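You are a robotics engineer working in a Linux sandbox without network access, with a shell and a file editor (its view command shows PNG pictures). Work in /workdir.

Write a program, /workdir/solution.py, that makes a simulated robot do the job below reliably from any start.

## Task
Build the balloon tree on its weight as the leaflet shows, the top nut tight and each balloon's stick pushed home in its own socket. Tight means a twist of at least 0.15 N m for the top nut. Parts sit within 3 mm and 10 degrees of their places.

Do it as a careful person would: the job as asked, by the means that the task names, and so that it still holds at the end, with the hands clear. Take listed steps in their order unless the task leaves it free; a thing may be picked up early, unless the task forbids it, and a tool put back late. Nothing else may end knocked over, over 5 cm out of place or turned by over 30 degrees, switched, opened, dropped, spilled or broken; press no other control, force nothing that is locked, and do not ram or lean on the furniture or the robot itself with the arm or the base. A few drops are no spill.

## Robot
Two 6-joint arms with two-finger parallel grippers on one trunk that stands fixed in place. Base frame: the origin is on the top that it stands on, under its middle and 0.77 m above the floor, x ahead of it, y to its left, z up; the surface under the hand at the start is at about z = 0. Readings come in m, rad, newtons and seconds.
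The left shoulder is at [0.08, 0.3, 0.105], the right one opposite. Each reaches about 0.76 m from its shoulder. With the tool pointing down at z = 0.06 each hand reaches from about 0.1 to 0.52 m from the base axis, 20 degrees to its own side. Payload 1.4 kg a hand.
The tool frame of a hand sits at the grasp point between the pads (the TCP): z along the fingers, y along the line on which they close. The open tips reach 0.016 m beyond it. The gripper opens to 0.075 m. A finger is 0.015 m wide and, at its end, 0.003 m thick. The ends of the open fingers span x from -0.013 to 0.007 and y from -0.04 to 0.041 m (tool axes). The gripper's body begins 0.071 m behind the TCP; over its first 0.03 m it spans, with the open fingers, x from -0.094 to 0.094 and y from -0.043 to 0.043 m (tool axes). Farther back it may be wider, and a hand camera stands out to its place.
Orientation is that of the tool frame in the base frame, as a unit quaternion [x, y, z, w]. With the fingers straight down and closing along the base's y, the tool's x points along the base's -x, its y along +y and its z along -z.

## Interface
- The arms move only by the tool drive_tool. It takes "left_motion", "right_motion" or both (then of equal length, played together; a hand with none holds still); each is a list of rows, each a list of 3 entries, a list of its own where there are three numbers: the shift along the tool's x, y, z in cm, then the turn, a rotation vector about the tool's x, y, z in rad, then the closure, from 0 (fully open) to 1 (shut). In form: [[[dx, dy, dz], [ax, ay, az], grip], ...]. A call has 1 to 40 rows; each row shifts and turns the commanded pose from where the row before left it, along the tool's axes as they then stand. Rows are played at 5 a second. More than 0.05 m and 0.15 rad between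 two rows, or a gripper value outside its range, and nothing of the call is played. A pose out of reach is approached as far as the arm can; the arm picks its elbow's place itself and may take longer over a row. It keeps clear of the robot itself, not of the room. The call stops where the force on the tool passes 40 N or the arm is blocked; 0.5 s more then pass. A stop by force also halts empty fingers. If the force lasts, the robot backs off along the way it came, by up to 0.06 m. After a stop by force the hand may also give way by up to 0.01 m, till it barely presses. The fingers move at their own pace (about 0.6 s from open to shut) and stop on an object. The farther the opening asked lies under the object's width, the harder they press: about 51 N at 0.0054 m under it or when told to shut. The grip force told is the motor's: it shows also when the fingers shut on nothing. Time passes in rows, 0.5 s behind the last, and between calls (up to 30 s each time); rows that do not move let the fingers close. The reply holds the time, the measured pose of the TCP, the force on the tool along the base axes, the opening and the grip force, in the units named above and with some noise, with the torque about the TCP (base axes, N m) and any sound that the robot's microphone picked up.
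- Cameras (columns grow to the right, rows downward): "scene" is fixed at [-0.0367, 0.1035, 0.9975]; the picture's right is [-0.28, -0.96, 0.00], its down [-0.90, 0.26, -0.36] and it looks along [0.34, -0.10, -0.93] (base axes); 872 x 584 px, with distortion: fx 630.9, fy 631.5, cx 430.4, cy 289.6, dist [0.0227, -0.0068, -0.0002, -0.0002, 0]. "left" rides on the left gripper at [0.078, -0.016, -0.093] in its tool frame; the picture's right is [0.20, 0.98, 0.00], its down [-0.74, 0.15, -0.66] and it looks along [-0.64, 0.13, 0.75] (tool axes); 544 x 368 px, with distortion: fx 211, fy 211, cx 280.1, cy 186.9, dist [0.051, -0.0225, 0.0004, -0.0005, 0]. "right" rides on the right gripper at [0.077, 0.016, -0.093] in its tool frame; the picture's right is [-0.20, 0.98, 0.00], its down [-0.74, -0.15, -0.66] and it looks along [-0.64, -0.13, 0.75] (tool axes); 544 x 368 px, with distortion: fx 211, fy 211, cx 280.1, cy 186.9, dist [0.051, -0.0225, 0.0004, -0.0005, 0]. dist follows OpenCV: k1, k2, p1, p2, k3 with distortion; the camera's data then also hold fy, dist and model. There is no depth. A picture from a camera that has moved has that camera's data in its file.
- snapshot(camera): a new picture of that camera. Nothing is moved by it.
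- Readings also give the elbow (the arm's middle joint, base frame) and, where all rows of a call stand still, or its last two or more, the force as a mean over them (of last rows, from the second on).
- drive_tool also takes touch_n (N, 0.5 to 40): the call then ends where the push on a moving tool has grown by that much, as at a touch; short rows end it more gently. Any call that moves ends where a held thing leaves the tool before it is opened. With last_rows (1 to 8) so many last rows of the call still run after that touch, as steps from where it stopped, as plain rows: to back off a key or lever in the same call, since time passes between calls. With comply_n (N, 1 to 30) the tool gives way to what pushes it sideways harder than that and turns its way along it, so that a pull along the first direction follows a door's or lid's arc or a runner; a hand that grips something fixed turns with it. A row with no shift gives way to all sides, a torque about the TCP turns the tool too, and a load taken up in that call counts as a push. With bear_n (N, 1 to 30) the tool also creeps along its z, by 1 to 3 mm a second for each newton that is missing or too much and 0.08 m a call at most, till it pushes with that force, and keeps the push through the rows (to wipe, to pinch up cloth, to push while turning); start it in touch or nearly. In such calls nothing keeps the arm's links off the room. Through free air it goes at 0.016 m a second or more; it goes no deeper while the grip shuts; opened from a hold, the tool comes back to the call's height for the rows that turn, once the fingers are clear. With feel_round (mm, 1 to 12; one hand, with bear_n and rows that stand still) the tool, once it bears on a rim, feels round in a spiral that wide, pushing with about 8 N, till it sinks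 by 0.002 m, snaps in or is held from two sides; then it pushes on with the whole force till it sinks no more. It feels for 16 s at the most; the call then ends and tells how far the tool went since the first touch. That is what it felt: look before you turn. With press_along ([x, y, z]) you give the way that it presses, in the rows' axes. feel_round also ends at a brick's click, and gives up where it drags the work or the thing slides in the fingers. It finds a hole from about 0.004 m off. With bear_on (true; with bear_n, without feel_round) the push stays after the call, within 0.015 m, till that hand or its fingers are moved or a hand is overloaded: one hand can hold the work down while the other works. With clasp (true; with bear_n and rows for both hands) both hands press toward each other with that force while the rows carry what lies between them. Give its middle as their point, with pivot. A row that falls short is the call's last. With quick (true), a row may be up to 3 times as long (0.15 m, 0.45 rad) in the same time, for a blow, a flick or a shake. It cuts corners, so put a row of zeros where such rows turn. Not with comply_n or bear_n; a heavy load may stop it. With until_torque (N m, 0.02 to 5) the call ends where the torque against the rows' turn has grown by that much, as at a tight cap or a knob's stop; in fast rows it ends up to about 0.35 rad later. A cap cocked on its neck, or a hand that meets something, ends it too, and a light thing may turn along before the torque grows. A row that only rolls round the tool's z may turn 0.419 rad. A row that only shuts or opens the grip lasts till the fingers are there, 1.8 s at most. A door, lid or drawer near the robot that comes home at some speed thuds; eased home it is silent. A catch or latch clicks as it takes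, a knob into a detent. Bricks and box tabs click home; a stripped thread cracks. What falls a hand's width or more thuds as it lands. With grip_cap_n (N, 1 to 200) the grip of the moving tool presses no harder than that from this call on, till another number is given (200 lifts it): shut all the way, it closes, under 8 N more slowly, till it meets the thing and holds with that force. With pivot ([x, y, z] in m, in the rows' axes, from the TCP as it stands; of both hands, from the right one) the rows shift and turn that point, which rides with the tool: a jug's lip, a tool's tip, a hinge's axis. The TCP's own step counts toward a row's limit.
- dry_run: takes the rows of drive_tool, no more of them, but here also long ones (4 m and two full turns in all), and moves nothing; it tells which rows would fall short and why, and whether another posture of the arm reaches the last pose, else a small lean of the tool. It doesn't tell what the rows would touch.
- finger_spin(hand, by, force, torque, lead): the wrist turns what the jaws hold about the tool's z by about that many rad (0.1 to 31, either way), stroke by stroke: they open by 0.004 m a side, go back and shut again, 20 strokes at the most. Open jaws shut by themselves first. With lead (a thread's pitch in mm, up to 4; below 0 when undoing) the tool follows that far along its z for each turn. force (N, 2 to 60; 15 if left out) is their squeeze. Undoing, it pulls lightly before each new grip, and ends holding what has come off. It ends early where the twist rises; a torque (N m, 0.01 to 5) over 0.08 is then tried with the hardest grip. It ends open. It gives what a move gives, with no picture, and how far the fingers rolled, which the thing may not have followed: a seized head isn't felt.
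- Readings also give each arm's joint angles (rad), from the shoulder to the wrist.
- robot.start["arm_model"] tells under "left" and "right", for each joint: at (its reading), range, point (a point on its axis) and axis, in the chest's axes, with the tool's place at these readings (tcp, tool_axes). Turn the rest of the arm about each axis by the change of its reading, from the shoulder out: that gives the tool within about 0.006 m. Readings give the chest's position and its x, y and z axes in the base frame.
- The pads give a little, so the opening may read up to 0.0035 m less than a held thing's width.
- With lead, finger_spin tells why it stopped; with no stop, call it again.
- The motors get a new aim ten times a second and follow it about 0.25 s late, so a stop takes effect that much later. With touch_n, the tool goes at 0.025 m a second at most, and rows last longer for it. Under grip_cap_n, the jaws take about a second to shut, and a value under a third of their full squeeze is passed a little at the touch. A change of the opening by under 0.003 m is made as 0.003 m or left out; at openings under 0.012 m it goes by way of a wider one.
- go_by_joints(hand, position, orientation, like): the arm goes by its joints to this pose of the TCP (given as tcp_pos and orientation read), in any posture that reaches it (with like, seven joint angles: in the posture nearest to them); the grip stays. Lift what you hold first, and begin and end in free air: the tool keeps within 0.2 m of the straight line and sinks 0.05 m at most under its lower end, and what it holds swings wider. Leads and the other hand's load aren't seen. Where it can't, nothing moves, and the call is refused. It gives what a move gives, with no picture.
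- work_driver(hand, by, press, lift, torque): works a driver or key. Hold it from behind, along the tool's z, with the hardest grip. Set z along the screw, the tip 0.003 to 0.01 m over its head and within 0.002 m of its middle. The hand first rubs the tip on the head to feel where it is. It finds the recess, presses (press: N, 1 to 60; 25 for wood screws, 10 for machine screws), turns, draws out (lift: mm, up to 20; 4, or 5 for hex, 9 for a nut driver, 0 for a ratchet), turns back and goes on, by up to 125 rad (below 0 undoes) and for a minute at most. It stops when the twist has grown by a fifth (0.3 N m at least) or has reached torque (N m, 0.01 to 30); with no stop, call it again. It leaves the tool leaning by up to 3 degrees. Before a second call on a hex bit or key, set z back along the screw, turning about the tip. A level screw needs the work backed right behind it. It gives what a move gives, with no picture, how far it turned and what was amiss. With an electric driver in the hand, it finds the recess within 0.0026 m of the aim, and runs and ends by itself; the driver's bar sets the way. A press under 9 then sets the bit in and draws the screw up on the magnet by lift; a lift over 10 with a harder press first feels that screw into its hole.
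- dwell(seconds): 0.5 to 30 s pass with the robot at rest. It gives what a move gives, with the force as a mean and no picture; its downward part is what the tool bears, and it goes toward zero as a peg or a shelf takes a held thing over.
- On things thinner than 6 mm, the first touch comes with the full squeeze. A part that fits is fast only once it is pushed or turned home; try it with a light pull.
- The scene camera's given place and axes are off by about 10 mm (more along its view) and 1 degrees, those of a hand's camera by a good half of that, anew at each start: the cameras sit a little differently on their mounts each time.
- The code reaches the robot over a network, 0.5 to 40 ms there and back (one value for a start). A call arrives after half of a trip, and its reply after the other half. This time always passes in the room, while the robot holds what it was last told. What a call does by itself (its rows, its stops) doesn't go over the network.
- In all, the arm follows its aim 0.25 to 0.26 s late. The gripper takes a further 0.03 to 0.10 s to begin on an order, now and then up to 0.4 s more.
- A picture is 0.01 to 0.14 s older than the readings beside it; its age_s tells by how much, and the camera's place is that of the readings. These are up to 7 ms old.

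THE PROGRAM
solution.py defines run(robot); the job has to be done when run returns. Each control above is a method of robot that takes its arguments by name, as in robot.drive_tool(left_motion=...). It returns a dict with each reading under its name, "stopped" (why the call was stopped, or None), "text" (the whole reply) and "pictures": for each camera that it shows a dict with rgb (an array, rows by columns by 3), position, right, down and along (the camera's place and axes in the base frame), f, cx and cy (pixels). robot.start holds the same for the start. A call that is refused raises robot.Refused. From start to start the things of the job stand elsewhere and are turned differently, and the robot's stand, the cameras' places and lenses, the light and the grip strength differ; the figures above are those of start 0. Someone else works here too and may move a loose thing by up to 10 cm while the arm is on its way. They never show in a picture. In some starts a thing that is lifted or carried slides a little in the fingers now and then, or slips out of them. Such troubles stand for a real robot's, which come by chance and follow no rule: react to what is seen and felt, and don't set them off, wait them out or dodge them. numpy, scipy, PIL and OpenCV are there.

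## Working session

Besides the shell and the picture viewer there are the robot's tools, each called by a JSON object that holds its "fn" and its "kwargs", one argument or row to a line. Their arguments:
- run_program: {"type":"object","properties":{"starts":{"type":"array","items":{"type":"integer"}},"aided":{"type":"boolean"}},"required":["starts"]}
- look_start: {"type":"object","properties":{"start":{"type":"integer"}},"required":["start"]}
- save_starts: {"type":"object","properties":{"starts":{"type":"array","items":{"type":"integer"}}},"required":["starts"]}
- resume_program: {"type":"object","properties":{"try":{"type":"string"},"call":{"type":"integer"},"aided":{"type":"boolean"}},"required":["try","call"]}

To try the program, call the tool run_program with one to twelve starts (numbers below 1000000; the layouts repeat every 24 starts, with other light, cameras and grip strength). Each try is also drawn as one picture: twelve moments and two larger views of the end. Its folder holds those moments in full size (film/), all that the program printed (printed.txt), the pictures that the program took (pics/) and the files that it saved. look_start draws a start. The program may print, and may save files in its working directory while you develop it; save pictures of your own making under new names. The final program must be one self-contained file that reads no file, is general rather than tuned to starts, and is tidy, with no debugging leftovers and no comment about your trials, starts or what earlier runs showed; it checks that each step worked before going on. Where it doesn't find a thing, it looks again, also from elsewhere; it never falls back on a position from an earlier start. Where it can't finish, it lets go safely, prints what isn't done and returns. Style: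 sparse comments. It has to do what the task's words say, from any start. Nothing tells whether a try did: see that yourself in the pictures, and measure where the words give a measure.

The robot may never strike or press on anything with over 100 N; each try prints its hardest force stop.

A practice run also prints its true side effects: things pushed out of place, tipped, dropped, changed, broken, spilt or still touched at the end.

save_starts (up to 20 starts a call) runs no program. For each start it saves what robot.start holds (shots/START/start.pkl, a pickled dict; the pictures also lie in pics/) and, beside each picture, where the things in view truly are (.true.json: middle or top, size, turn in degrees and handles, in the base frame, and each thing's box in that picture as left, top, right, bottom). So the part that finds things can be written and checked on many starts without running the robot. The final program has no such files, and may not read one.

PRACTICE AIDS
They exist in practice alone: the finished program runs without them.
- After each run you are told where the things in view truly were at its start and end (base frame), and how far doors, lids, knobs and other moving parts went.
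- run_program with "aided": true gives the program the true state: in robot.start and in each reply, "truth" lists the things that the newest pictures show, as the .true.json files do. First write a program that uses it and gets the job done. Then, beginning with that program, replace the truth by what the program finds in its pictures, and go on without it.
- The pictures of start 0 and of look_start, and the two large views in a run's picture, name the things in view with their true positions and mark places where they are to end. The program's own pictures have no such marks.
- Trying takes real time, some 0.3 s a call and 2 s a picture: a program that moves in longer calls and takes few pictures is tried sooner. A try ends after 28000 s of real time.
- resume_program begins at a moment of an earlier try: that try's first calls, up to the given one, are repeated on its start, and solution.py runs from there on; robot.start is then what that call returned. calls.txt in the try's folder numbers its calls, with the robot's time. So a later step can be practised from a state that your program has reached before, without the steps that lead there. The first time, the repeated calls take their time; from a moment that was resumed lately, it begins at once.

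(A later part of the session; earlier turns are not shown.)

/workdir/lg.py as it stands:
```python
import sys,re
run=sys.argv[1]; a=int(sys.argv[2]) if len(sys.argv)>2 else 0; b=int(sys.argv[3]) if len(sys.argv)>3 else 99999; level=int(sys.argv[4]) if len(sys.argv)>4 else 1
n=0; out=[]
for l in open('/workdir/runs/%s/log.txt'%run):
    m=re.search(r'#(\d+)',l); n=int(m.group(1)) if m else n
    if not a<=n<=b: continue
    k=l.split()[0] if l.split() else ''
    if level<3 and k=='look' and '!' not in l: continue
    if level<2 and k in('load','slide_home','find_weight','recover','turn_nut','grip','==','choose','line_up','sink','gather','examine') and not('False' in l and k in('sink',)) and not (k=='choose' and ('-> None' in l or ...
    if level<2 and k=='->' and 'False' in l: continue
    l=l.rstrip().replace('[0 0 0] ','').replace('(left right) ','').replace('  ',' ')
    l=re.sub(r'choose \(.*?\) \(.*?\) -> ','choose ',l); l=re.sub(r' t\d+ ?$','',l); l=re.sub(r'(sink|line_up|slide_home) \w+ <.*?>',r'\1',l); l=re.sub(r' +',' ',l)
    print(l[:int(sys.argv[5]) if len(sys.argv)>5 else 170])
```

```bash
cd /workdir && cat src/g_room.py src/h_arms.py src/i_plan.py
```

```text
# ---------------------------------------------------------------- keeping clear of things

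def beads(a, b, n, radius):
    return np.c_[np.linspace(a, b, n), np.full(n, radius)]


def finger_beads():
    cuts = [(0.016, -0.005, 0.003), (0.011, -0.009, 0.003), (0.006, -0.013, 0.0037), (0, -0.018, 0.0045), (-0.006, -0.023, 0.006),
            (-0.013, -0.028, 0.008), (-0.021, -0.033, 0.0105), (-0.03, -0.04, 0.014), (-0.04, -0.047, 0.019), (-0.05, -0.058, 0.022)]
    out = []
    for z, back, thick in cuts:
        r = min(thick, 0.008) / 2
        out.append(beads([0.007 - r, r, min(z, 0.016 - r)], [back + 0.002, r, min(z, 0.016 - r)], 2 + int(-back / 0.014), r))
        if thick > 0.01:
            out.append([[0.007 - r, thick - r, z, r], [back / 2, thick * 0.7 - r, z, r]])
    return np.vstack(out)


FINGER_BEADS = finger_beads()
HAND_BEADS = np.vstack([beads([x, -0.048, -0.076], [x, 0.048, -0.076], 5, 0.014) for x in (0.002, -0.025, -0.055, -0.082)]
                       + [beads([-0.044, 0, -0.105], [-0.044, 0, -0.166], 3, 0.036)])
CAMERA_BEADS = np.vstack([beads([0.01, 0.005, -0.125], [0.062, 0.014, -0.108], 4, 0.011), [[0.084, 0.017, -0.101, 0.019]]])
LINK_BEADS = {1: beads([0, 0, 0.07], [0, 0, 0.264], 5, 0.046),
              2: np.vstack([beads([-0.06, 0, 0.07], [-0.06, 0, 0.21], 4, 0.038), [[-0.055, 0, 0.01, 0.052]]]),
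              3: np.vstack([[[0, 0, 0, 0.04]], beads([-0.06, 0, 0.025], [-0.06, 0, 0.074], 2, 0.038)])}
FIXTURES = [(limb(drum(0.055, 0, 0.055, 0.09, 8) + [0.03, 0, 0], drum(0.03, 0, 0.03, 0.7, 8) + [0.01, 0, 0]), np.eye(4)),
            (limb(brick((-0.1, 0.7), (-0.95, -0.63), (0, 0.4))), np.eye(4)),
            (limb(brick((0.72, 1), (-1, 1), (0, 1))), np.eye(4))] + [
            (limb(brick((0.02, 0.1), (y - 0.102, y + 0.102), (0, 0.02))), np.eye(4)) for y in (-0.3, 0.3)]


def shape_beads(shape):
    if not hasattr(shape, 'beads'):
        P = np.array(spread_out(np.vstack([shape.corners, shape.P]), 70))
        shape.beads = np.c_[P, np.zeros(len(P))]
    return shape.beads


def tool_beads(hand, gap, load=None):
    """Spheres (x, y, z, radius) that fill the hand and its load, in the tool's frame."""
    finger = FINGER_BEADS + [0, gap / 2, 0, 0]
    parts = [finger, finger * [1, -1, 1, 1], HAND_BEADS, CAMERA_BEADS * [1, -1 if hand == 'left' else 1, 1, 1]]
    if load is not None:
        shape, T = load
        parts.append(np.c_[apply(T, shape_beads(shape)[:, :3]), shape_beads(shape)[:, 3]])
    return np.vstack(parts)


def hand_bodies(tool, gap):
    return [(FINGER, T) for T in finger_poses(tool, gap)] + [(PALM, tool), (LINKS[5], tool)]


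def arm_bodies(frames, gap):
    return hand_bodies(frames[5], gap) + list(zip(LINKS[:5], frames))


def clearance_of(P, radius, bodies, table=True):
    """The least distance from each set of spheres to the bodies and the table."""
    flat = P.reshape(-1, 3)
    d = np.minimum(flat[:, 2], FAR) if table else np.full(len(flat), FAR)
    low, high = flat.min(0), flat.max(0)
    for shape, T in bodies:
        corners = apply(T, shape.corners)
        a, b = corners.min(0) - FAR, corners.max(0) + FAR
        if (a < high).all() and (b > low).all():
            i = np.flatnonzero((flat[:, 1] > a[1]) & (flat[:, 1] < b[1]) & (flat[:, 0] > a[0]) & (flat[:, 0] < b[0]) & (flat[:, 2] < b[2]))
            d[i] = np.minimum(d[i], shape.distance((flat[i] - T[:3, 3]) @ T[:3, :3]))
    return np.minimum((np.where(d < FAR - 1e-6, d, 1).reshape(P.shape[:-1]) - radius).min(-1), 0.06)


def posture_margin(q):
    """How far (rad, roughly) joint readings are from the joints' ends and from folding the arm onto itself."""
    reach = 0.02 + UPPER * np.sin(q[..., 1]) + (ry(q[..., 1] + q[..., 2]) @ FOREARM)[..., 0] + WRIST * np.sin(q[..., 1:4].sum(-1))
    ends = np.minimum(q - Q_LOW, Q_HIGH - q).min(-1)
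    return np.min([ends, 4 * (reach - 0.11), 2.6 - q[..., 2], q[..., 2] - 0.5, 1.35 - np.abs(q[..., 4] - PI / 2)], 0)


class Room:
    """The obstacles for one arm; joint angles here are the true ones, not the readings."""

    def __init__(self, hand, world, bodies, gap, load=None):
        self.hand, self.stand, self.bodies = hand, world.stand(hand), bodies + FIXTURES
        self.offset, self.beads = world.error[hand][:6], tool_beads(hand, gap, load)

    def margin(self, q):
        return posture_margin(q - self.offset)

    def solve(self, T):
        q, within = ik(self.hand, inv(self.stand) @ T)
        return q, np.where(within, self.margin(q), -1)

    def tool(self, q):
        return self.stand @ fk(self.hand, q)

    def clearance(self, q, beads=None):
        q, beads = np.atleast_2d(q), self.beads if beads is None else beads
        if not len(q):
            return np.zeros(0)
        frames = [self.stand @ F for F in links(self.hand, q)]
        hand = apply(frames[5], beads[:, :3])
        P = np.concatenate([hand] + [apply(frames[k], b[:, :3]) for k, b in LINK_BEADS.items()], 1)
        radius = np.concatenate([beads[:, 3]] + [b[:, 3] + 0.004 for b in LINK_BEADS.values()])
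        own = clearance_of((hand - frames[1][:, None, :3, 3]) @ frames[1][:, :3, :3], beads[:, 3], [(LINKS[1], np.eye(4))], False)
        base = (norm(hand[..., :2] - frames[0][:, None, :2, 3]) - beads[:, 3]).min(1) - 0.06
        return np.min([clearance_of(P, radius, self.bodies), own - 0.01, base], 0)

    def apart(self, q, other, other_q):
        """The least distance between this arm's links and any part of another arm."""
        frames = other.stand @ links(other.hand, other_q)
        P = np.vstack([apply(frames[5], other.beads[:, :3])] + [apply(frames[k], b[:, :3]) for k, b in LINK_BEADS.items()])
        radius = np.concatenate([other.beads[:, 3]] + [b[:, 3] for b in LINK_BEADS.values()])
        return clearance_of(P, radius, list(zip(LINKS[:5], self.stand @ links(self.hand, q))), False)

    def passable(self, a, b, ends, margin):
        """Whether the straight way in joint space is free; near the ends of the trip it may be as tight as they are."""
        q = np.linspace(a, b, int(np.abs(b - a).max() / 0.04) + 2)
        need = np.full(len(q), margin)
        room = np.full(len(q), 0.06)
        for end, clear in ends:
            away = np.abs(q - end).max(1)
            need = np.minimum(need, clear - 0.002 + 0.04 * away)
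            room = np.minimum(room, self.margin(end) - 0.02 + 0.3 * away)
        if (self.margin(q) < room).any():
            return False
        return all((self.clearance(q[k]) >= need[k]).all() for k in (slice(2, None, 5), slice(None)))

    def route(self, start, goal, margin=0.02):
        """Waypoints from start to goal (two trees grown toward each other), or None."""
        ends = list(zip((start, goal), self.clearance([start, goal])))

        def free(a, b):
            return self.passable(a, b, ends, margin)

        if free(start, goal):
            return [start, goal]
        trees = [[[start]], [[goal]]]
        for k in range(260):
            mine, other = trees[k % 2], trees[1 - k % 2]
            if k < 24:
                root = mine[0][0]
                lift = shifted(self.tool(root), RNG.normal(size=3) * 0.025 + [0, 0, 0.05]) @ twist(RNG.normal(size=6) * [0, 0, 0.02, 0.1, 0.15, 0.1] - [0, 0, 0.02, 0, 0.1, 0])
                aim = self.solve(lift)[0]
            else:
                aim = start + RNG.random(6) * (goal - start) + RNG.normal(size=6) * [0.3, 0.3, 0.4, 0.4, 0.4, 0.5] - [0, 0.15, 0.15, 0, 0, 0]
            path = min(mine, key=lambda p: norm(p[-1] - aim))
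            aim = path[-1] + (aim - path[-1]) * min(1, 0.7 / norm(aim - path[-1]))
            if self.margin(aim) < 0.06 or not free(path[-1], aim):
                continue
            mine.append(path + [aim])
            for back in sorted(other, key=lambda p: norm(p[-1] - aim))[:2]:
                if free(aim, back[-1]):
                    way = (mine[-1] + back[::-1])[::-1 if k % 2 else 1]
                    short = [0]
                    while short[-1] < len(way) - 1:
                        short.append(next(j for j in range(len(way) - 1, short[-1], -1) if j == short[-1] + 1 or free(way[short[-1]], way[j])))
                    return [way[j] for j in short]
        return None


# ---------------------------------------------------------------- moving the arms

HOME = np.array([0, -0.12, 1.42, 1.26, PI / 2, 0])
PARK = np.array([-0.8, -0.37, 1.62, 1.26, PI / 2, 0])
FRICTION = np.array([0.55, 0.48, 0.82, 0.045, 0.123, 0.135])
JERK = np.array([0.004, 0.0025, 0.003, 0.0025, 0.0025, 0.003])
STIFFNESS = np.array([80, 80, 80, 10, 10, 10])
WIDE, NARROW = 0.075, 0.014
OTHER = {'left': 'right', 'right': 'left'}


class Setback(Exception):
    """A step didn't go as planned."""


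def read_joints(hand, reading):
    """The joint angles, made finer by the reading of the tool's pose."""
    q = np.delete(reading[hand + '_joint angles'], 2)
    T = fk(hand, q)
    R = Rotation.from_quat(reading[hand + '_orientation']).as_matrix()
    weight = np.repeat([7.0, 1.0], 3)
    J = jacobian(hand, q) * weight[:, None]
    miss = np.r_[reading[hand + '_tcp_pos'] - T[:3, 3], rlog(R @ T[:3, :3].T)] * weight
    return q + np.linalg.solve(J.T @ J + np.eye(6), J.T @ miss)


def lag_of(hand, q, effort=0):
    """How far an aim has to be ahead of each joint to move it."""
    return (FRICTION + 0.12 * np.abs(effort - gravity_torque(hand, q))) / STIFFNESS


class Arm:
    """One arm's readings, and what it was last told."""

    def __init__(self, hand, reading):
        self.hand, self.grip, self.way = hand, 0.0, np.zeros(6)
        self.q = read_joints(hand, reading)
        self.note(reading)
        self.aim = self.q

    def note(self, reading):
        q = read_joints(self.hand, reading)
        self.way = np.clip(self.way + (q - self.q) / np.maximum(BACKLASH, 0.002), -1, 1)
        self.q, self.gap = q, reading[self.hand + '_finger_gap']
        self.force = np.array(reading.get(self.hand + '_mean force', reading[self.hand + '_ft_force']))

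    def stance(self):
        return Stance(self.hand, self.q, self.way, self.gap)


def rows_between(hand, aims, grip):
    T = fk(hand, np.array(aims))
    return [[(100 * d[:3]).tolist(), d[3:].tolist(), float(grip)] for d in map(untwist, inv(T[:-1]) @ T[1:])]


def in_rows(hand, start, aims):
    """The aims, with more put between those that are too far apart for a row."""
    out = [start]
    for aim in aims:
        step = untwist(inv(fk(hand, out[-1])) @ fk(hand, aim))
        n = 1.2 * max(norm(step[:3]) / 0.049, norm(step[3:]) / 0.148)
        out += list(np.linspace(out[-1], aim, int(n) + 2)[1:]) if n > 1.2 else [aim]
    return out[1:]


def eased(hand, a, b, pace):
    """Joint aims from a to b, one a row, that start and end slowly."""
    T = fk(hand, np.linspace(a, b, 13))
    D = np.array([untwist(step) for step in inv(T[:-1]) @ T[1:]])
    rows = 12 * max(norm(D[:, :3]).max() / 0.046, norm(D[:, 3:]).max() / 0.14, np.abs(b - a).max() / 12 / 0.16) / pace
    n = int(np.ceil(rows)) + 2
    speed = np.minimum(np.minimum(np.arange(n) + 1, n - np.arange(n)), 2.0)
    return list(a + np.cumsum(speed)[:, None] / speed.sum() * (b - a))


class Rig:
    """The robot, with the estimate of where it and the things truly are."""

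    def __init__(self, robot):
        self.robot, self.world, self.gains = robot, World(robot.start), {}
        self.arms = {hand: Arm(hand, robot.start) for hand in HANDS}
        self.unknown = []

    def call(self, name, **arguments):
        reading = getattr(self.robot, name)(**arguments)
        for arm in self.arms.values():
            before = arm.q
            arm.note(reading)
            self.world.wander(arm.hand, norm(arm.q - before))
        return reading

    def stances(self):
        return {hand: arm.stance() for hand, arm in self.arms.items()}

    def posture(self, hand):
        return self.world.true_q(hand, self.arms[hand].stance())

    def tool(self, hand):
        return self.world.stand(hand) @ fk(hand, self.posture(hand))

    def where(self, thing):
        if thing.parent is None:
            return thing.T
        return (self.where(thing.parent) if isinstance(thing.parent, Thing) else self.tool(thing.parent)) @ thing.T

    def held(self, hand):
        return next((thing for thing in self.world.things if thing.parent == hand), None)

    def bodies(self, but=()):
        """Shapes and poses of all things and both arms, except the ones named."""
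        out = [(thing.shape, self.where(thing)) for thing in self.world.things if thing not in but and thing.parent not in but]
        for hand in HANDS:
            if hand not in but:
                out += arm_bodies(self.world.stand(hand) @ links(hand, self.posture(hand)), self.arms[hand].gap)
        return out + self.unknown

    def room(self, hand, but=(), gap=None, laden=True):
        load = self.held(hand) if laden else None
        return Room(hand, self.world, self.bodies((hand, *but)), self.arms[hand].gap if gap is None else gap,
                    load and (load.shape, load.T))

    def snap(self, camera):
        shot = Shot(camera, self.robot.snapshot(camera=camera)['pictures'][camera], self.stances())
        shot.gain = self.gains.get(camera, shot.gain)
        self.world.aim(shot)
        shot.blank([], afresh=True)
        return shot

    def play(self, hand, aims, **options):
        """Send the joints these aims, one a row."""
        arm = self.arms[hand]
        aims = in_rows(hand, arm.aim, np.clip(aims, Q_LOW + 0.005, Q_HIGH - 0.005))
        for first in range(0, len(aims), 40):
            part = aims[first:first + 40]
            reading = self.call('drive_tool', **{hand + '_motion': rows_between(hand, [arm.aim] + part, arm.grip)}, **options)
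            arm.aim = arm.q if reading['stopped'] else part[-1]
            if reading['stopped']:
                break
        return reading

    def follow(self, hand, path, force=np.zeros(3), **options):
        """Go through true joint angles, one a row; each aim is ahead by what friction and the tool's force take."""
        arm, path = self.arms[hand], np.array(path)
        way, slack, aims = np.zeros(6), arm.way, []
        for q, step in zip(path, np.diff(path, axis=0, prepend=[self.posture(hand)])):
            way, slack = np.clip(way + step / 0.0015, -1, 1), np.clip(slack + step / 0.001, -1, 1)
            effort = force @ jacobian(hand, q)[:3]
            ahead = lag_of(hand, q, effort) * way + effort * (1 / STIFFNESS + np.r_[0, FLEX])
            aims.append(q - Stance(hand, q, slack, 0).terms @ self.world.error[hand] + ahead)
        reading = self.play(hand, aims, **options)
        if not reading['stopped']:
            arm.way = np.where(np.ptp(path, axis=0) > 0.02, slack, arm.way)
        return reading

    def make_room(self, hand, tools):
        """Send the other arm away if it is near where this one is going."""
        other = OTHER[hand]
        room = Room(hand, self.world, [], WIDE)
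        q = room.solve(np.array(tools))[0]
        alone = room.clearance(q)
        room.bodies += self.bodies((hand, None, *(thing for thing in self.world.things if thing.parent != other)))
        if (room.clearance(q) < np.minimum(alone, 0.045) - 1e-4).any():
            self.travel(other, PARK)

    def travel(self, hand, goal, but=(), pace=1.0):
        """Go to a posture by a free way; the other arm makes room if it has to."""
        for margin in (0.02, 0.02, 0.012, 0.02, 0.008):
            route = self.room(hand, but).route(self.posture(hand), goal, margin)
            if route:
                break
            if margin < 0.02 and not self.held(OTHER[hand]) and norm(self.arms[OTHER[hand]].q - PARK) > 0.2:
                self.travel(OTHER[hand], PARK)
        else:
            raise Setback('no free way for the %s arm' % hand)
        path = [q for a, b in zip(route, route[1:]) for q in eased(hand, a, b, pace) + [b]]
        if self.follow(hand, path)['stopped'] or np.abs(self.posture(hand) - goal).max() > 0.06:
            raise Setback('the %s arm was held up' % hand)

    def glide(self, hand, goal, step=0.008, about=np.eye(4), **options):
        """Take the tool to a pose; the frame that it turns about, given in its own, goes straight."""
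        start = self.tool(hand)
        change = untwist(inv(start) @ goal)
        n = int(max(norm(change[:3]) / step, norm(change[3:]) / (8 * step))) + 1
        path, margin = self.room(hand).solve(np.array([blend(start @ about, goal @ about, k / n) for k in range(1, n + 1)]) @ inv(about))
        if margin.min() < -0.05:
            raise Setback('the %s arm cannot reach there' % hand)
        return self.follow(hand, path, **options)

    def servo(self, hand, goal, point=np.zeros(3), axis=EZ, within=0.0006, lever=0.02, tries=5):
        """Bring a point of the tool to where the goal has it. Joints move in jerks, so only those that help are moved."""
        arm = self.arms[hand]
        weigh = np.zeros((6, 6))
        weigh[:3, :3], weigh[3:, 3:] = np.eye(3) - 0.65 * np.outer(axis, axis), lever * np.eye(3)
        choices = np.array(np.unravel_index(np.arange(1, 64), [2] * 6)).T
        for attempt in range(tries + 1):
            T = self.tool(hand)
            miss = weigh @ np.r_[apply(goal, point) - apply(T, point), rlog(goal[:3, :3] @ T[:3, :3].T)]
            if norm(miss) < within or attempt == tries:
                return norm(miss)
            J = jacobian(hand, self.posture(hand))
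            J[:3] += np.cross(J[3:].T, T[:3, :3] @ point).T
            J = weigh @ J
            steps = [np.linalg.solve((J * used).T @ (J * used) + 1e-5 * np.eye(6), (J * used).T @ miss) for used in choices]
            step = min(steps, key=lambda s: norm(miss - J @ s) ** 2 + np.sum(
                (norm(J.T) * JERK * (s != 0) * np.where(s * arm.way < 0, 1.4, 1)) ** 2))
            way, lag, full = np.sign(step), arm.aim - arm.q, lag_of(hand, arm.q)
            ahead = np.where(way * lag > 0.5 * full, lag, 0.9 * full * way)
            self.play(hand, [arm.q + np.where(way, step + BACKLASH * (way - arm.way) + ahead, np.clip(lag, -0.6 * full, 0.6 * full))])

    def set_gap(self, hand, gap, **options):
        arm = self.arms[hand]
        arm.grip = float(np.clip(1 - gap / WIDE, 0, 1))
        self.play(hand, [arm.aim], **options)
        return arm.gap


# ---------------------------------------------------------------- choosing grasps

def symmetries(kind, any_spin=False):
    n = 16 if any_spin else SHAPES[kind].fold or 24
    turns = pose(rz(np.arange(n) * 2 * PI / n))
    return np.concatenate([turns, turns @ pose(rx(PI))]) if kind == 'sleeve' else turns


class Grasp:
    """G is the tool's pose in the thing's frame; the pads meet the thing at the origin of its frame 'spot'."""

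    def __init__(self, name, spot, width, merit, G):
        self.name, self.spot, self.width, self.merit, self.G = name, spot, width, merit, G
        self.opening = min(width + 0.016, WIDE)

    def turned(self, S):
        return Grasp(self.name, S @ self.spot, self.width, self.merit, S @ self.G)


def pinches(name, width, merit, heights, azimuths=(0,), depths=(0.002, 0.009), at=np.eye(4)):
    """Grasps across the z axis of a frame, from all sides."""
    return [Grasp(name, spot, width, merit - 12 * depth, spot @ pose(ry(PI + pitch)) @ pose(None, [0.002, 0, -depth]))
            for z in heights for azimuth in azimuths for spot in [at @ pose(rz(azimuth), [0, 0, z])]
            for pitch in np.arange(-15, 15) * PI / 15 for depth in depths]


def grasps(kind):
    shape = SHAPES[kind]
    if hasattr(shape, 'grasps'):
        return shape.grasps
    if kind in BALLOONS:
        found = pinches('body', 0.032, 0.3, [BELLY[kind] - 0.002], depths=(0.003,))
        found += pinches('stick', 0.006, 0, (0.032, 0.041), np.arange(8) * PI / 8, (0.005, 0.0115))
    elif kind in SOCKETS:
        found = pinches('socket', 0.0142, 0, [-0.0075], (0, PI), (0.004, 0.009), SOCKETS[kind][0])
        found += pinches('body', 0.028, 0.2, [0.01]) if kind == 'hub2' else []
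    elif kind == 'bow':
        found = pinches('dome', 0.039, 0, [0.008], np.arange(4) * PI / 8, (0.004, 0.01))
        found += pinches('peg', 0.006, -0.2, [-0.0075], np.arange(4) * PI / 8, (0.0105,))
    elif kind == 'weight':
        found = pinches('rod', 0.0098, 0, (0.07, 0.085, 0.1), np.arange(4) * PI / 2, (-0.003,))
    else:
        width, heights = (0.022, (-0.004, 0, 0.004)) if kind == 'sleeve' else (0.0254, (-0.009, 0, 0.009))
        found = pinches('body', width, 0, heights)
        for grasp in found:
            grasp.merit -= 12 * abs(grasp.spot[2, 3])
    fits = np.ones(len(found), bool)
    for closed, back, need in ((True, 0, -0.0015), (False, 0, 0.002), (False, 0.012, 0.002), (False, 0.03, 0.002)):
        B = np.array([tool_beads('left', g.width if closed else g.opening) for g in found])
        P = apply(np.array([g.G for g in found]) @ pose(None, [0, 0, -back]), B[..., :3])
        fits &= clearance_of(P, B[..., 3], [(shape, np.eye(4))], False) > need
    shape.grasps = [grasp for grasp, ok in zip(found, fits) if ok]
    return shape.grasps


def backed(T, distance):
    return T @ pose(None, [0, 0, -distance])


def raised(T, distance):
    return T @ pose(None, [0, 0, distance])


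def ease_of(room, stages, leeway=0.0):
    """How comfortable runs of tool poses are, or -1; each stage is (poses, opening, clearance needed)."""
    solved = [room.solve(Ts) for Ts, _, _ in stages]
    margin = np.min([m for _, m in solved], 0) - 0.1 + 20 * leeway
    steady = np.max([np.abs(q - solved[0][0]).max(-1) for q, _ in solved], 0) < 1.1
    spare = np.where((margin > 0) & steady, 0.008, -1)
    for (q, _), (_, gap, need) in zip(solved, stages):
        i = np.flatnonzero(spare > 0)
        spare[i] = np.minimum(spare[i], room.clearance(q[i], tool_beads(room.hand, gap)) - need + leeway)
    return np.where(spare > 0, np.sqrt(np.clip(margin, 0, 0.3)) + 4 * np.sqrt(np.abs(spare)), -1)


def rated(room, poses, candidates, stages, leeway=0.0):
    """For each grasp that works at one of the thing's poses: (ease, the best such pose)."""
    out = {}
    for width in {grasp.width for grasp in candidates}:
        group = [grasp for grasp in candidates if grasp.width == width]
        T, G = np.repeat(poses, len(group), 0), np.tile([grasp.G for grasp in group], (len(poses), 1, 1))
        ease = ease_of(room, stages(T, G, group[0]), leeway).reshape(len(poses), -1)
        out.update({g: (e.max() + g.merit, poses[e.argmax()]) for g, e in zip(group, ease.T) if e.max() >= 0})
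    return out


APPROACH, LIFT, HOVER = 0.045, 0.035, 0.012


def taking(T, G, grasp):
    tools = T @ G
    return [(tools, grasp.opening, 0.0015), (backed(tools, APPROACH / 2), grasp.opening, 0.004),
            (backed(tools, APPROACH), grasp.opening, 0.006), (shifted(tools, LIFT * EZ), grasp.width, 0.003)]


def hand_room(hand, pairs):
    """For pairs of grasps, the first by this hand: how near the hands get while either comes or goes."""
    room = np.ones(len(pairs))
    for mover, order in ((hand, 1), (OTHER[hand], -1)):
        for widths in {(a.width, b.width) for a, b in pairs}:
            i = [k for k, (a, b) in enumerate(pairs) if (a.width, b.width) == widths and room[k] > 0]
            if i:
                moving, still = zip(*(pairs[k][::order] for k in i))
                T = inv(np.array([g.G for g in still])) @ np.array([g.G for g in moving])
                B, bodies = tool_beads(mover, moving[0].opening), hand_bodies(np.eye(4), still[0].width)
                for back in (0, 0.012, 0.03):
                    room[i] = np.minimum(room[i], clearance_of(apply(backed(T, back), B[:, :3]), B[:, 3], bodies, False))
    return room


class Place:
    """Where a part belongs in the weight's frame, and how far above that (along its z) it starts to go in."""

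    def __init__(self, step, name, kind, T, depth, host=None, rest=0.0):
        self.step, self.name, self.kind, self.T, self.depth, self.host, self.rest = step, name, kind, T, depth, host, rest
        self.body = SHAPES[kind], T

    def putting(self, T, G, grasp):
        tools, free = raised(T, self.rest) @ G, grasp.width + 0.008
        return [(tools, free, 0.002), (raised(T, (self.rest + self.depth) / 2) @ G, grasp.width, 0.003),
                (raised(T, self.depth + HOVER) @ G, grasp.width, 0.006), (backed(tools, 0.03), free, 0.003)]

    def access(self, filled, n=70):
        """Some ways for a hand to put the part here when those places are filled: (grasp, pose) pairs."""
        bodies, found = [(SHAPES['weight'], np.eye(4))] + [place.body for place in filled], []
        pairs = [(grasp, self.T @ S) for grasp in grasps(self.kind) for S in symmetries(self.kind)]
        for width in {grasp.width for grasp in grasps(self.kind)}:
            group = [pair for pair in pairs if pair[0].width == width]
            group = [group[k] for k in RNG.permutation(len(group))[:900]]
            T, G, fit = np.array([T for _, T in group]), np.array([g.G for g, _ in group]), np.arange(len(group))
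            for tools, gap, need in self.putting(T, G, group[0][0]):
                B = tool_beads('left', gap)
                fit = fit[clearance_of(apply(tools[fit], B[:, :3]), B[:, 3], bodies) > need] if len(fit) else fit
            found += [group[k] for k in fit[:n]]
        return found


def leaflet_steps():
    """The places in the order of the leaflet; the weight's front is its -y side."""
    low, high, plug = DECK + SLEEVE, DECK + 2 * SLEEVE + HUB, 0.018

    def on_rod(step, name, kind, bottom, rest=0.0):
        T = pose(None, [0, 0, bottom - SHAPES[kind].corners[:, 2].min()])
        return Place(step, name, kind, T, ROD_TOP - bottom, rest=rest)

    def balloon(step, name, kind, host, k):
        mouth = host.T @ SOCKETS[host.kind][k]
        return Place(step, name, kind, raised(pose(swing(EZ, mouth[:3, 2]), mouth[:3, 3]), -plug), plug, host)

    four, two = on_rod(3, 'four-socket hub', 'hub4', low), on_rod(5, 'two-socket hub', 'hub2', high)
    return [on_rod(2, 'lower sleeve', 'sleeve', DECK), Place(2, 'bow', 'bow', pose(None, BOW_HOLE), PEG), four,
            on_rod(4, 'upper sleeve', 'sleeve', low + HUB), two, on_rod(6, 'top nut', 'nut', high + HUB, 0.0072),
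            Place(7, 'star', 'star', pose(None, [0, 0, high + HUB + NUT - plug]), plug),
            balloon(7, 'right purple heart', 'purple', two, 0), balloon(7, 'left purple heart', 'purple', two, 1),
            balloon(8, 'right teal balloon', 'teal', four, 0), balloon(8, 'left teal balloon', 'teal', four, 1),
            balloon(8, 'left pink heart', 'pink', four, 2), balloon(8, 'right pink heart', 'pink', four, 3)]


PLACES = leaflet_steps()
TOP_NUT = PLACES[5]
```

{"fn": "run_program", "kwargs": {
  "starts": [0,2,3,4,5,9],
  "aided": true
}}

```text
start 0: the program ran to its end; ended at 177 s after 97 calls; force stops 0; side effects: none; picture: runs/036_start0/film.png
truly, at the start (base frame, m): balloon weight middle [0.358, -0.004, 0.064], turned 22.0 degrees; pegged bow middle [0.281, -0.364, 0.018], turned -58.0 degrees; spacer sleeve middle [0.231, -0.2, 0.03], turned -76.0 degrees; four-socket hub middle [0.381, -0.173, 0.032], turned -88.0 degrees; spacer sleeve middle [0.426, -0.311, 0.011], turned -8.0 degrees; two-socket hub middle [0.233, -0.148, 0.031], turned 161.0 degrees; pink heart balloon middle [0.266, 0.308, 0.073], turned -86.0 degrees; pink heart balloon middle [0.351, 0.169, 0.073], turned -86.0 degrees; teal round balloon middle [0.198, 0.267, 0.076], turned -86.0 degrees; teal round balloon middle [0.445, 0.217, 0.034], turned 135.0 degrees; purple heart balloon middle [0.206, 0.159, 0.073], turned -86.0 degrees; purple heart balloon middle [0.341, 0.278, 0.073], turned -86.0 degrees; gold star balloon middle [0.412, 0.316, 0.07], turned -85.0 degrees; top nut middle [0.32, -0.419, 0.013], turned -88.0 degrees; balloon block middle [0.31, 0.238, 0.011], turned -86.0 degrees; hub board middle [0.307, -0.212, 0.009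], turned -88.0 degrees
truly, at the end (base frame, m): balloon weight middle [0.336, -0.036, 0.064], turned 2.0 degrees; pegged bow middle [0.281, -0.364, 0.018], turned -58.0 degrees; spacer sleeve middle [0.231, -0.2, 0.03], turned -76.0 degrees; four-socket hub middle [0.381, -0.173, 0.032], turned -88.0 degrees; spacer sleeve middle [0.426, -0.311, 0.011], turned -8.0 degrees; two-socket hub middle [0.233, -0.148, 0.031], turned 161.0 degrees; pink heart balloon middle [0.266, 0.308, 0.073], turned -86.0 degrees; pink heart balloon middle [0.351, 0.169, 0.073], turned -86.0 degrees; teal round balloon middle [0.198, 0.267, 0.076], turned -86.0 degrees; teal round balloon middle [0.445, 0.217, 0.034], turned 135.0 degrees; purple heart balloon middle [0.206, 0.159, 0.073], turned -86.0 degrees; purple heart balloon middle [0.341, 0.278, 0.073], turned -86.0 degrees; gold star balloon middle [0.412, 0.316, 0.07], turned -85.0 degrees; top nut middle [0.32, -0.419, 0.013], turned -88.0 degrees; hub board middle [0.307, -0.212, 0.009], turned -88.0 degrees; hair roller middle [0.25, -0.754, 0.133], turned -180.0 degrees
truly, parts that move: white drawer unit top drawer slides from 0 (shut) to 250 (open) mm: 0 at the start, 0 to 0 on the way, 0 at the end
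Setback: the weight is not where it was
    for thing in riders * moved:
                 ~~~~~~~^~~~~~~
TypeError: can't multiply sequence by non-int of type 'numpy.bool'

start 2: the program ran to its end; ended at 309 s after 181 calls; force stops 0; side effects: wj tree bow is still touched; picture: runs/036_start2/film.png
truly, at the start (base frame, m): balloon weight middle [0.252, 0.028, 0.064], turned -9.0 degrees; pegged bow middle [0.229, -0.318, 0.016], turned 63.0 degrees; spacer sleeve middle [0.254, -0.146, 0.03], turned -49.0 degrees; four-socket hub middle [0.38, -0.181, 0.032], turned -90.0 degrees; spacer sleeve middle [0.386, -0.297, 0.03], turned -2.0 degrees; two-socket hub middle [0.31, -0.197, 0.031], turned -67.0 degrees; pink heart balloon middle [0.272, 0.316, 0.073], turned -91.0 degrees; pink heart balloon middle [0.344, 0.175, 0.073], turned -90.0 degrees; teal round balloon middle [0.199, 0.283, 0.076], turned -90.0 degrees; teal round balloon middle [0.416, 0.207, 0.076], turned -88.0 degrees; purple heart balloon middle [0.2, 0.175, 0.073], turned -90.0 degrees; purple heart balloon middle [0.344, 0.283, 0.073], turned -90.0 degrees; gold star balloon middle [0.471, 0.365, 0.012], turned -173.0 degrees; top nut middle [0.339, -0.327, 0.013], turned -107.0 degrees; balloon block middle [0.31, 0.246, 0.011], turned -90.0 degrees; hub board middle [0.305, -0.218, 0.009], turned -90.0 degrees
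truly, at the end (base frame, m): balloon weight middle [0.251, 0.027, 0.064], turned -10.0 degrees; pegged bow middle [0.244, -0.019, 0.067], turned 153.0 degrees; spacer sleeve middle [0.251, 0.027, 0.047], turned -136.0 degrees; four-socket hub middle [0.38, -0.181, 0.032], turned -90.0 degrees; spacer sleeve middle [0.386, -0.297, 0.03], turned -2.0 degrees; two-socket hub middle [0.309, -0.197, 0.031], turned -67.0 degrees; pink heart balloon middle [0.344, 0.175, 0.073], turned -90.0 degrees; teal round balloon middle [0.199, 0.283, 0.076], turned -90.0 degrees; teal round balloon middle [0.416, 0.207, 0.076], turned -88.0 degrees; purple heart balloon middle [0.2, 0.175, 0.073], turned -90.0 degrees; purple heart balloon middle [0.344, 0.283, 0.073], turned -90.0 degrees; gold star balloon middle [0.471, 0.365, 0.012], turned -173.0 degrees; top nut middle [0.339, -0.327, 0.013], turned -107.0 degrees; hub board middle [0.305, -0.218, 0.009], turned -90.0 degrees; balloon block middle [0.31, 0.246, 0.011], turned -90.0 degrees; balloon tree leaflet middle [0.66, -0.055, 0.133], turned -97.0 degrees
truly, parts that move: white drawer unit top drawer slides from 0 (shut) to 250 (open) mm: 0 at the start, 0 to 0 on the way, 0 at the end
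Setback: the bow does not go in
    for thing in riders * moved:
                 ~~~~~~~^~~~~~~
TypeError: can't multiply sequence by non-int of type 'numpy.bool'

start 3: the program ran to its end; ended at 1061 s after 672 calls; force stops 0; side effects: none; picture: runs/036_start3/film.png
truly, at the start (base frame, m): balloon weight middle [0.371, 0.0, 0.064], turned -166.0 degrees; pegged bow middle [0.23, -0.263, 0.025], turned -90.0 degrees; spacer sleeve middle [0.235, -0.194, 0.03], turned 77.0 degrees; four-socket hub middle [0.38, -0.181, 0.032], turned -90.0 degrees; spacer sleeve middle [0.443, -0.237, 0.012], turned 152.0 degrees; two-socket hub middle [0.298, -0.149, 0.03], turned 91.0 degrees; pink heart balloon middle [0.274, 0.306, 0.073], turned -88.0 degrees; pink heart balloon middle [0.351, 0.164, 0.073], turned -88.0 degrees; teal round balloon middle [0.204, 0.268, 0.076], turned -88.0 degrees; teal round balloon middle [0.423, 0.201, 0.076], turned -88.0 degrees; purple heart balloon middle [0.207, 0.161, 0.073], turned -88.0 degrees; purple heart balloon middle [0.348, 0.274, 0.073], turned -88.0 degrees; gold star balloon middle [0.449, 0.351, 0.021], turned 145.0 degrees; top nut middle [0.257, -0.148, 0.031], turned -5.0 degrees; balloon block middle [0.315, 0.236, 0.011], turned -88.0 degrees; hub board middle [0.305, -0.218, 0.009], turned -90.0 degrees
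truly, at the end (base frame, m): balloon weight middle [0.222, 0.002, 0.064], turned -149.0 degrees; pegged bow middle [0.198, 0.043, 0.042], turned 120.0 degrees; spacer sleeve middle [0.222, 0.002, 0.046], turned 59.0 degrees; four-socket hub middle [0.222, 0.003, 0.072], turned -60.0 degrees; spacer sleeve middle [0.222, 0.002, 0.087], turned 180.0 degrees; two-socket hub middle [0.222, 0.002, 0.111], turned 29.0 degrees; pink heart balloon middle [0.274, 0.306, 0.073], turned -88.0 degrees; pink heart balloon middle [0.351, 0.164, 0.073], turned -88.0 degrees; teal round balloon middle [0.204, 0.268, 0.076], turned -88.0 degrees; teal round balloon middle [0.423, 0.201, 0.076], turned -88.0 degrees; purple heart balloon middle [0.167, -0.028, 0.162], turned -157.0 degrees; purple heart balloon middle [0.276, 0.032, 0.162], turned -154.0 degrees; gold star balloon middle [0.449, 0.351, 0.021], turned 145.0 degrees; top nut middle [0.222, 0.002, 0.134], turned -103.0 degrees; balloon block middle [0.315, 0.236, 0.011], turned -88.0 degrees; hub board middle [0.305, -0.218, 0.009], turned -90.0 degrees
Setback: no way was found to bring the star in
    for thing in riders * moved:
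                 ~~~~~~~^~~~~~~
TypeError: can't multiply sequence by non-int of type 'numpy.bool'

start 4: the program ran to its end; ended at 895 s after 552 calls; force stops 0; side effects: none; picture: runs/036_start4/film.png
truly, at the start (base frame, m): balloon weight middle [0.329, 0.049, 0.064], turned -13.0 degrees; pegged bow middle [0.235, -0.217, 0.025], turned -87.0 degrees; spacer sleeve middle [0.284, -0.215, 0.03], turned -177.0 degrees; four-socket hub middle [0.38, -0.127, 0.032], turned -87.0 degrees; spacer sleeve middle [0.449, -0.033, 0.012], turned -147.0 degrees; two-socket hub middle [0.303, -0.1, 0.03], turned 79.0 degrees; pink heart balloon middle [0.273, 0.369, 0.073], turned -89.0 degrees; pink heart balloon middle [0.347, 0.224, 0.073], turned -36.0 degrees; teal round balloon middle [0.169, 0.33, 0.021], turned -45.0 degrees; teal round balloon middle [0.417, 0.258, 0.076], turned -90.0 degrees; purple heart balloon middle [0.201, 0.225, 0.073], turned -90.0 degrees; purple heart balloon middle [0.349, 0.332, 0.073], turned -85.0 degrees; gold star balloon middle [0.402, 0.317, 0.034], turned -159.0 degrees; top nut middle [0.284, -0.272, 0.021], turned -87.0 degrees; balloon block middle [0.311, 0.296, 0.011], turned -90.0 degrees; hub board middle [0.307, -0.168, 0.009], turned -87.0 degrees
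truly, at the end (base frame, m): balloon weight middle [0.292, 0.042, 0.064], turned -13.0 degrees; pegged bow middle [0.281, -0.005, 0.042], turned -16.0 degrees; spacer sleeve middle [0.293, 0.042, 0.046], turned -147.0 degrees; four-socket hub middle [0.292, 0.041, 0.072], turned -104.0 degrees; spacer sleeve middle [0.292, 0.042, 0.087], turned -173.0 degrees; two-socket hub middle [0.292, 0.042, 0.111], turned 165.0 degrees; pink heart balloon middle [0.273, 0.369, 0.073], turned -89.0 degrees; pink heart balloon middle [0.347, 0.224, 0.073], turned -36.0 degrees; teal round balloon middle [0.169, 0.33, 0.021], turned -45.0 degrees; teal round balloon middle [0.417, 0.258, 0.076], turned -90.0 degrees; purple heart balloon middle [0.352, 0.025, 0.162], turned 163.0 degrees; purple heart balloon middle [0.349, 0.332, 0.073], turned -85.0 degrees; gold star balloon middle [0.402, 0.317, 0.034], turned -159.0 degrees; top nut middle [0.292, 0.042, 0.134], turned 178.0 degrees; balloon block middle [0.311, 0.296, 0.011], turned -90.0 degrees; hub board middle [0.308, -0.167, 0.009], turned -86.0 degrees
truly, parts that move: white drawer unit top drawer slides from 0 (shut) to 250 (open) mm: 0 at the start, 0 to 0 on the way, 0 at the end
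Setback: no way was found to bring the star or the left purple heart in
    for thing in riders * moved:
                 ~~~~~~~^~~~~~~
TypeError: can't multiply sequence by non-int of type 'numpy.bool'

start 5: the program ran to its end; ended at 320 s after 198 calls; force stops 0; side effects: wj tree bow is still touched; picture: runs/036_start5/film.png
truly, at the start (base frame, m): balloon weight middle [0.338, 0.057, 0.064], turned 14.0 degrees; pegged bow middle [0.245, -0.195, 0.025], turned -89.0 degrees; spacer sleeve middle [0.237, -0.275, 0.012], turned -51.0 degrees; four-socket hub middle [0.393, -0.11, 0.032], turned -89.0 degrees; spacer sleeve middle [0.392, -0.22, 0.03], turned 57.0 degrees; two-socket hub middle [0.303, -0.145, 0.031], turned 100.0 degrees; pink heart balloon middle [0.28, 0.368, 0.073], turned -91.0 degrees; pink heart balloon middle [0.347, 0.226, 0.073], turned -81.0 degrees; teal round balloon middle [0.207, 0.333, 0.076], turned -91.0 degrees; teal round balloon middle [0.422, 0.254, 0.076], turned -91.0 degrees; purple heart balloon middle [0.176, 0.154, 0.011], turned 2.0 degrees; purple heart balloon middle [0.35, 0.33, 0.073], turned -90.0 degrees; gold star balloon middle [0.425, 0.364, 0.07], turned -91.0 degrees; top nut middle [0.238, -0.113, 0.035], turned -89.0 degrees; balloon block middle [0.316, 0.294, 0.011], turned -91.0 degrees; hub board middle [0.319, -0.148, 0.009], turned -89.0 degrees
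truly, at the end (base frame, m): balloon weight middle [0.3, 0.078, 0.064], turned -13.0 degrees; pegged bow middle [0.289, 0.032, 0.067], turned -58.0 degrees; spacer sleeve middle [0.237, -0.275, 0.012], turned -51.0 degrees; four-socket hub middle [0.394, -0.109, 0.032], turned -89.0 degrees; spacer sleeve middle [0.3, 0.077, 0.047], turned 54.0 degrees; two-socket hub middle [0.305, -0.143, 0.031], turned 100.0 degrees; pink heart balloon middle [0.28, 0.368, 0.073], turned -91.0 degrees; pink heart balloon middle [0.352, 0.22, 0.073], turned -76.0 degrees; teal round balloon middle [0.207, 0.333, 0.076], turned -91.0 degrees; teal round balloon middle [0.422, 0.254, 0.076], turned -91.0 degrees; purple heart balloon middle [0.176, 0.154, 0.011], turned 2.0 degrees; purple heart balloon middle [0.35, 0.33, 0.073], turned -90.0 degrees; gold star balloon middle [0.425, 0.364, 0.07], turned -91.0 degrees; top nut middle [0.239, -0.111, 0.035], turned -89.0 degrees; hub board middle [0.32, -0.147, 0.009], turned -89.0 degrees; balloon tree leaflet middle [0.601, -0.091, 0.133], turned -102.0 degrees
truly, parts that move: white drawer unit top drawer slides from 0 (shut) to 250 (open) mm: 0 at the start, 0 to 0 on the way, 0 at the end
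Setback: the bow does not go in
    for thing in riders * moved:
                 ~~~~~~~^~~~~~~
TypeError: can't multiply sequence by non-int of type 'numpy.bool'

start 9: the program ran to its end; ended at 258 s after 147 calls; force stops 0; side effects: none; picture: runs/036_start9/film.png
truly, at the start (base frame, m): balloon weight middle [0.278, -0.084, 0.064], turned -9.0 degrees; pegged bow middle [0.23, -0.313, 0.025], turned -90.0 degrees; spacer sleeve middle [0.369, -0.294, 0.03], turned 99.0 degrees; four-socket hub middle [0.38, -0.231, 0.032], turned -90.0 degrees; spacer sleeve middle [0.442, -0.33, 0.012], turned -81.0 degrees; two-socket hub middle [0.294, -0.231, 0.031], turned -90.0 degrees; pink heart balloon middle [0.272, 0.269, 0.073], turned -91.0 degrees; pink heart balloon middle [0.348, 0.124, 0.073], turned -90.0 degrees; teal round balloon middle [0.185, 0.354, 0.012], turned 96.0 degrees; teal round balloon middle [0.446, 0.114, 0.034], turned 76.0 degrees; purple heart balloon middle [0.137, 0.057, 0.011], turned -22.0 degrees; purple heart balloon middle [0.343, 0.233, 0.073], turned -90.0 degrees; gold star balloon middle [0.41, 0.213, 0.034], turned 88.0 degrees; top nut middle [0.325, -0.313, 0.031], turned -22.0 degrees; hub board middle [0.305, -0.268, 0.009], turned -90.0 degrees; balloon block middle [0.31, 0.196, 0.011], turned -90.0 degrees
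truly, at the end (base frame, m): balloon weight middle [0.278, -0.084, 0.064], turned -9.0 degrees; pegged bow middle [0.23, -0.313, 0.025], turned -90.0 degrees; spacer sleeve middle [0.369, -0.294, 0.03], turned 99.0 degrees; four-socket hub middle [0.38, -0.231, 0.032], turned -90.0 degrees; spacer sleeve middle [0.442, -0.33, 0.012], turned -81.0 degrees; two-socket hub middle [0.294, -0.231, 0.031], turned -90.0 degrees; pink heart balloon middle [0.348, 0.124, 0.073], turned -90.0 degrees; teal round balloon middle [0.185, 0.354, 0.012], turned 96.0 degrees; teal round balloon middle [0.446, 0.114, 0.034], turned 76.0 degrees; purple heart balloon middle [0.137, 0.057, 0.011], turned -22.0 degrees; purple heart balloon middle [0.343, 0.233, 0.073], turned -90.0 degrees; gold star balloon middle [0.41, 0.213, 0.034], turned 88.0 degrees; top nut middle [0.325, -0.313, 0.031], turned -22.0 degrees; hub board middle [0.305, -0.268, 0.009], turned -90.0 degrees; hair roller middle [0.25, -0.804, 0.133], turned -180.0 degrees; hair roller middle [0.3, -0.804, 0.133], turned -180.0 degrees
    for thing in riders * moved:
                 ~~~~~~~^~~~~~~
TypeError: can't multiply sequence by non-int of type 'numpy.bool'
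```

```bash
cd /workdir && sed -i 's/for thing in riders \* moved:/for thing in riders if moved else []:/' src/j_watch.py && python lg.py 036_start0 0 999 3 | tail -25; echo; python lg.py 036_start9 60 999 3 | tail -22
```

```text
 look #96 s+l+r: weight 238/0.08!
Traceback (most recent call last):
 File "/workdir/x.py", line 137, in full
 job.build(); job.stand_down()
 ~~~~~~~~~^^
 File "/workdir/sol.py", line 2629, in build
 self.recover()
 ~~~~~~~~~~~~^^
 File "/workdir/x.py", line 125, in recover
 s.in_trouble=True; save(s); s.in_trouble=False; say('== ck (trouble)',now(s)); return _rec(s)
 ~~~~^^^
 File "/workdir/x.py", line 51, in g
 try: r=f(s,*a,**k)
 ~^^^^^^^^^^
 File "/workdir/sol.py", line 2616, in recover
 if self.locate(self.weight):
 ~~~~~~~~~~~^^^^^^^^^^^^^
 File "/workdir/x.py", line 51, in g
 try: r=f(s,*a,**k)
 ~^^^^^^^^^^
 File "/workdir/sol.py", line 1939, in locate
 for thing in riders * moved:
 ~~~~~~~^~~~~~~
TypeError: can't multiply sequence by non-int of type 'numpy.bool'


 tour #101
 look #146 l+l+l+l+l+l+l+l+l+l+r+r+r+r+r+r+r+r+r+r+s: weight 2887/0.63
Traceback (most recent call last):
 File "/workdir/x.py", line 137, in full
 job.build(); job.stand_down()
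 ~~~~~~~~~^^
 File "/workdir/sol.py", line 2631, in build
 self.advance()
 ~~~~~~~~~~~~^^
 File "/workdir/x.py", line 119, in advance
 return _adv(s)
 File "/workdir/sol.py", line 2580, in advance
 self.locate(slab)
 ~~~~~~~~~~~^^^^^^
 File "/workdir/x.py", line 51, in g
 try: r=f(s,*a,**k)
 ~^^^^^^^^^^
 File "/workdir/sol.py", line 1939, in locate
 for thing in riders * moved:
 ~~~~~~~^~~~~~~
TypeError: can't multiply sequence by non-int of type 'numpy.bool'
```

```bash
cd /workdir && python lg.py 036_start2 0 999 3 | tail -42 | head -36
```

```text
 slide_home -> False rel[-3. 0.6 3.6 -0.6 0.7 -0.1] gap38.8 F[-3 -8 2] #145
 look #151 l+l+r: bow 208/0.28 weight 629/0.49
 look #151 l+l+r: bow 180/0.31 weight 628/0.49
 load bow moved [-0.7 -0.2 0.2 -0.5 0.7 -1. ] gap38.8 F[ 0 1 -4]
 look #156 l+r: bow 89/0.36 weight 455/0.52
 line_up -> rel[ 0.3 0.1 16.3 -0.1 0.1 0.8] gap38.8 F[1 6 0] #156
 sink 0.0045 1 -> False rel[-2.8 0.4 8.3 -0.8 0.7 0.1] gap38.6 F[-5 -8 2] #159
 slide_home -> False rel[-2.8 0.4 8.3 -0.8 0.7 0.1] gap38.6 F[-5 -8 2] #159
 look #165 l+l+r: bow 175/0.30 weight 711/0.46
 look #165 l+l+r: bow 189/0.30 weight 712/0.46
 load bow moved [-0.5 -0.2 -0.9 0.1 0.3 0.4] gap38.6 F[-1 0 -4]
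 look #171 l+r: bow 162/0.33 weight 493/0.47
 line_up -> rel[-0.2 -0.4 16.4 -0.9 0.5 0.8] gap38.6 F[0 4 1] #171
 sink 0.0045 1 -> False rel[-2.8 0.5 8.8 -0.7 0.6 0.2] gap38.6 F[-4 1 8] #174
 slide_home -> False rel[-2.8 0.5 8.8 -0.7 0.6 0.2] gap38.6 F[-4 1 8] #174
 !! the bow does not go in (in put) #175
== ck (trouble) #175
recover #175
Traceback (most recent call last):
 File "/workdir/x.py", line 137, in full
 job.build(); job.stand_down()
 ~~~~~~~~~^^
 File "/workdir/sol.py", line 2629, in build
 self.recover()
 ~~~~~~~~~~~~^^
 File "/workdir/x.py", line 125, in recover
 s.in_trouble=True; save(s); s.in_trouble=False; say('== ck (trouble)',now(s)); return _rec(s)
 ~~~~^^^
 File "/workdir/x.py", line 51, in g
 try: r=f(s,*a,**k)
 ~^^^^^^^^^^
 File "/workdir/sol.py", line 2616, in recover
 if self.locate(self.weight):
 ~~~~~~~~~~~^^^^^^^^^^^^^
 File "/workdir/x.py", line 51, in g
 try: r=f(s,*a,**k)
```

```bash
cd /workdir && for s in 0 9; do python lg.py 036_start$s 0 999 3 | sed '/^Traceback/,$d' | tail -22; echo; done; python lg.py 036_start2 0 150 3 | sed '/^Traceback/,$d' | tail -32
```

```text
examine bow #64
 look #69 r+r:
 gather (. . .) {'bow': 1} -> bow[ 282 -362 23]/t128 missing {} #70
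 look #70 r+r: bow 251/0.44
== ck #71 t136 cpu 25 wall 179
examine sleeve #72
 look #76 r+r: weight 289/0.45
 gather (. . .) {'sleeve': 1} -> sleeve[ 227 -198 30]/t0 missing {} #77
 look #77 r+r: sleeve 160/0.54 weight 289/0.45
== ck #78 t149 cpu 26 wall 194
examine sleeve #79
 look #83 r+r:
 gather (. . .) {'sleeve': 1} -> sleeve[ 422 -310 11]/t90 missing {} #84
 look #84 r+r: sleeve 152/0.39
== ck #85 t162 cpu 28 wall 209
choose (<lower sleeve> sleeve left body/a48/z4 [ 227 -198 30] None) #86
take left sleeve body/a48/z4 [ 227 -198 30] 200 #86
 look #90 l: sleeve 67/0.47 weight 80/0.08!
 !! the weight is not where it was (in grip) #90
== ck (trouble) #91
recover #91
 look #96 s+l+r: weight 238/0.08!

survey #0
 gather (. . . . . . .) -> purple[342 234 5]/t1 purple[157 122 5]/t83 teal[112 348 4]/t83 teal[510 96 27]/t83 pink[271 269 5]/t2 pink[342 125 5]/t2 star[472 212 25]/t80 b
== ck #90 t171 cpu 15 wall 230
look #91 s: weight 217/0.21 block 85/0.16!
 look #94 s+l+r: weight 216/0.21 block 85/0.15!
 look #94 s+l+r: weight 216/0.21 block 79/0.12!
 look #99 s+l+r: weight 213/0.21 block 80/0.11!
 tour #101
 look #146 l+l+l+l+l+l+l+l+l+l+r+r+r+r+r+r+r+r+r+r+s: weight 2887/0.63

 load sleeve moved [ 1.3 -0.1 -2.8 0.1 1.3 -0.1] gap20.9 F[ 4 -2 3]
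 look #98 l+r: sleeve 80/0.38 weight 497/0.55
 line_up -> rel[ 0. 0.4 96.1 -0.5 0.3 0.4] gap20.9 F[ 3 -2 3] #98
 sink 0.0846 3 -> True rel[ 0.1 0.9 83.3 -0.1 0.1 -0.1] gap20.9 F[ 0 -1 4] #99
 sink 0.0746 3 -> True rel[-0. 0.1 74.1 -0.3 0.2 -0.2] gap20.9 F[-4 2 -2] #102
 sink 0 3 -> True rel[-0.2 -0.1 0.9 0. -0. 0.4] gap20.9 F[1 0 5] #103
 look #107 l+r: sleeve 69/0.26 weight 450/0.45
 look #107 l+r: sleeve 71/0.25 weight 450/0.45
 load sleeve moved [-0.1 -0.1 0.1 0.2 -0.2 -0.1] gap20.9 F[0 0 0]
 slide_home -> True rel[0.3 0.6 0.4 0.4 0.1 0.1] gap20.9 F#107
 look #112 l+r: sleeve 116/0.38 weight 533/0.51
 -> off [-0.5 -0.2 0.1 0.8 -0.6 0.2] TRUE weight [252, 28, 64] y-9.0 t0 | sleeve [252, 27, 47] y-135.0 t0 | sleeve [386, -297, 30] y-2.0
== ck #113 t202 cpu 30 wall 256
choose (<bow> bow right dome/a-35/z8 [ 229 -314 11] None) #114
take right bow dome/a-35/z8 [ 229 -314 11] 200 #114
 look #117 r: bow 68/0.45 weight 25/0.40
 look #119 r: bow 65/0.43
 grip right bow dome/a-35/z8 (right) 200 -> gap38.8 F[ 1 -1 1] #123
look #126 r: bow 65/0.30
look #126 r: bow 62/0.33
load bow moved [ 0.7 -0.1 0.5 0.3 1.2 -0. ] gap38.8 F[ 0 0 -4]
fetched block 0/0.00 board 71/0.46
== ck #127 t219 cpu 31 wall 275
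choose (<bow> bow right held/a0/z0 None None) #127
put right <bow> #127
 look #135 l+l+r: bow 119/0.40 weight 768/0.57
 load bow moved [-0.9 -0. -0.9 0.4 2.8 -0.1] gap38.8 F[ 0 -1 2]
 look #141 l+r: bow 76/0.38 weight 504/0.57
 line_up -> rel[-0.2 0.1 17.4 -0.5 0. 0.1] gap38.8 F[-1 -3 0] #141
 sink 0.0045 1 -> True rel[-3.3 0.7 5.9 -0.1 1. 0.3] gap38.8 F[-2 1 5] #142
 sink 0 1 -> False rel[-3. 0.6 3.6 -0.6 0.7 -0.1] gap38.8 F[-3 -8 2] #145
 slide_home -> False rel[-3. 0.6 3.6 -0.6 0.7 -0.1] gap38.8 F[-3 -8 2] #145
```

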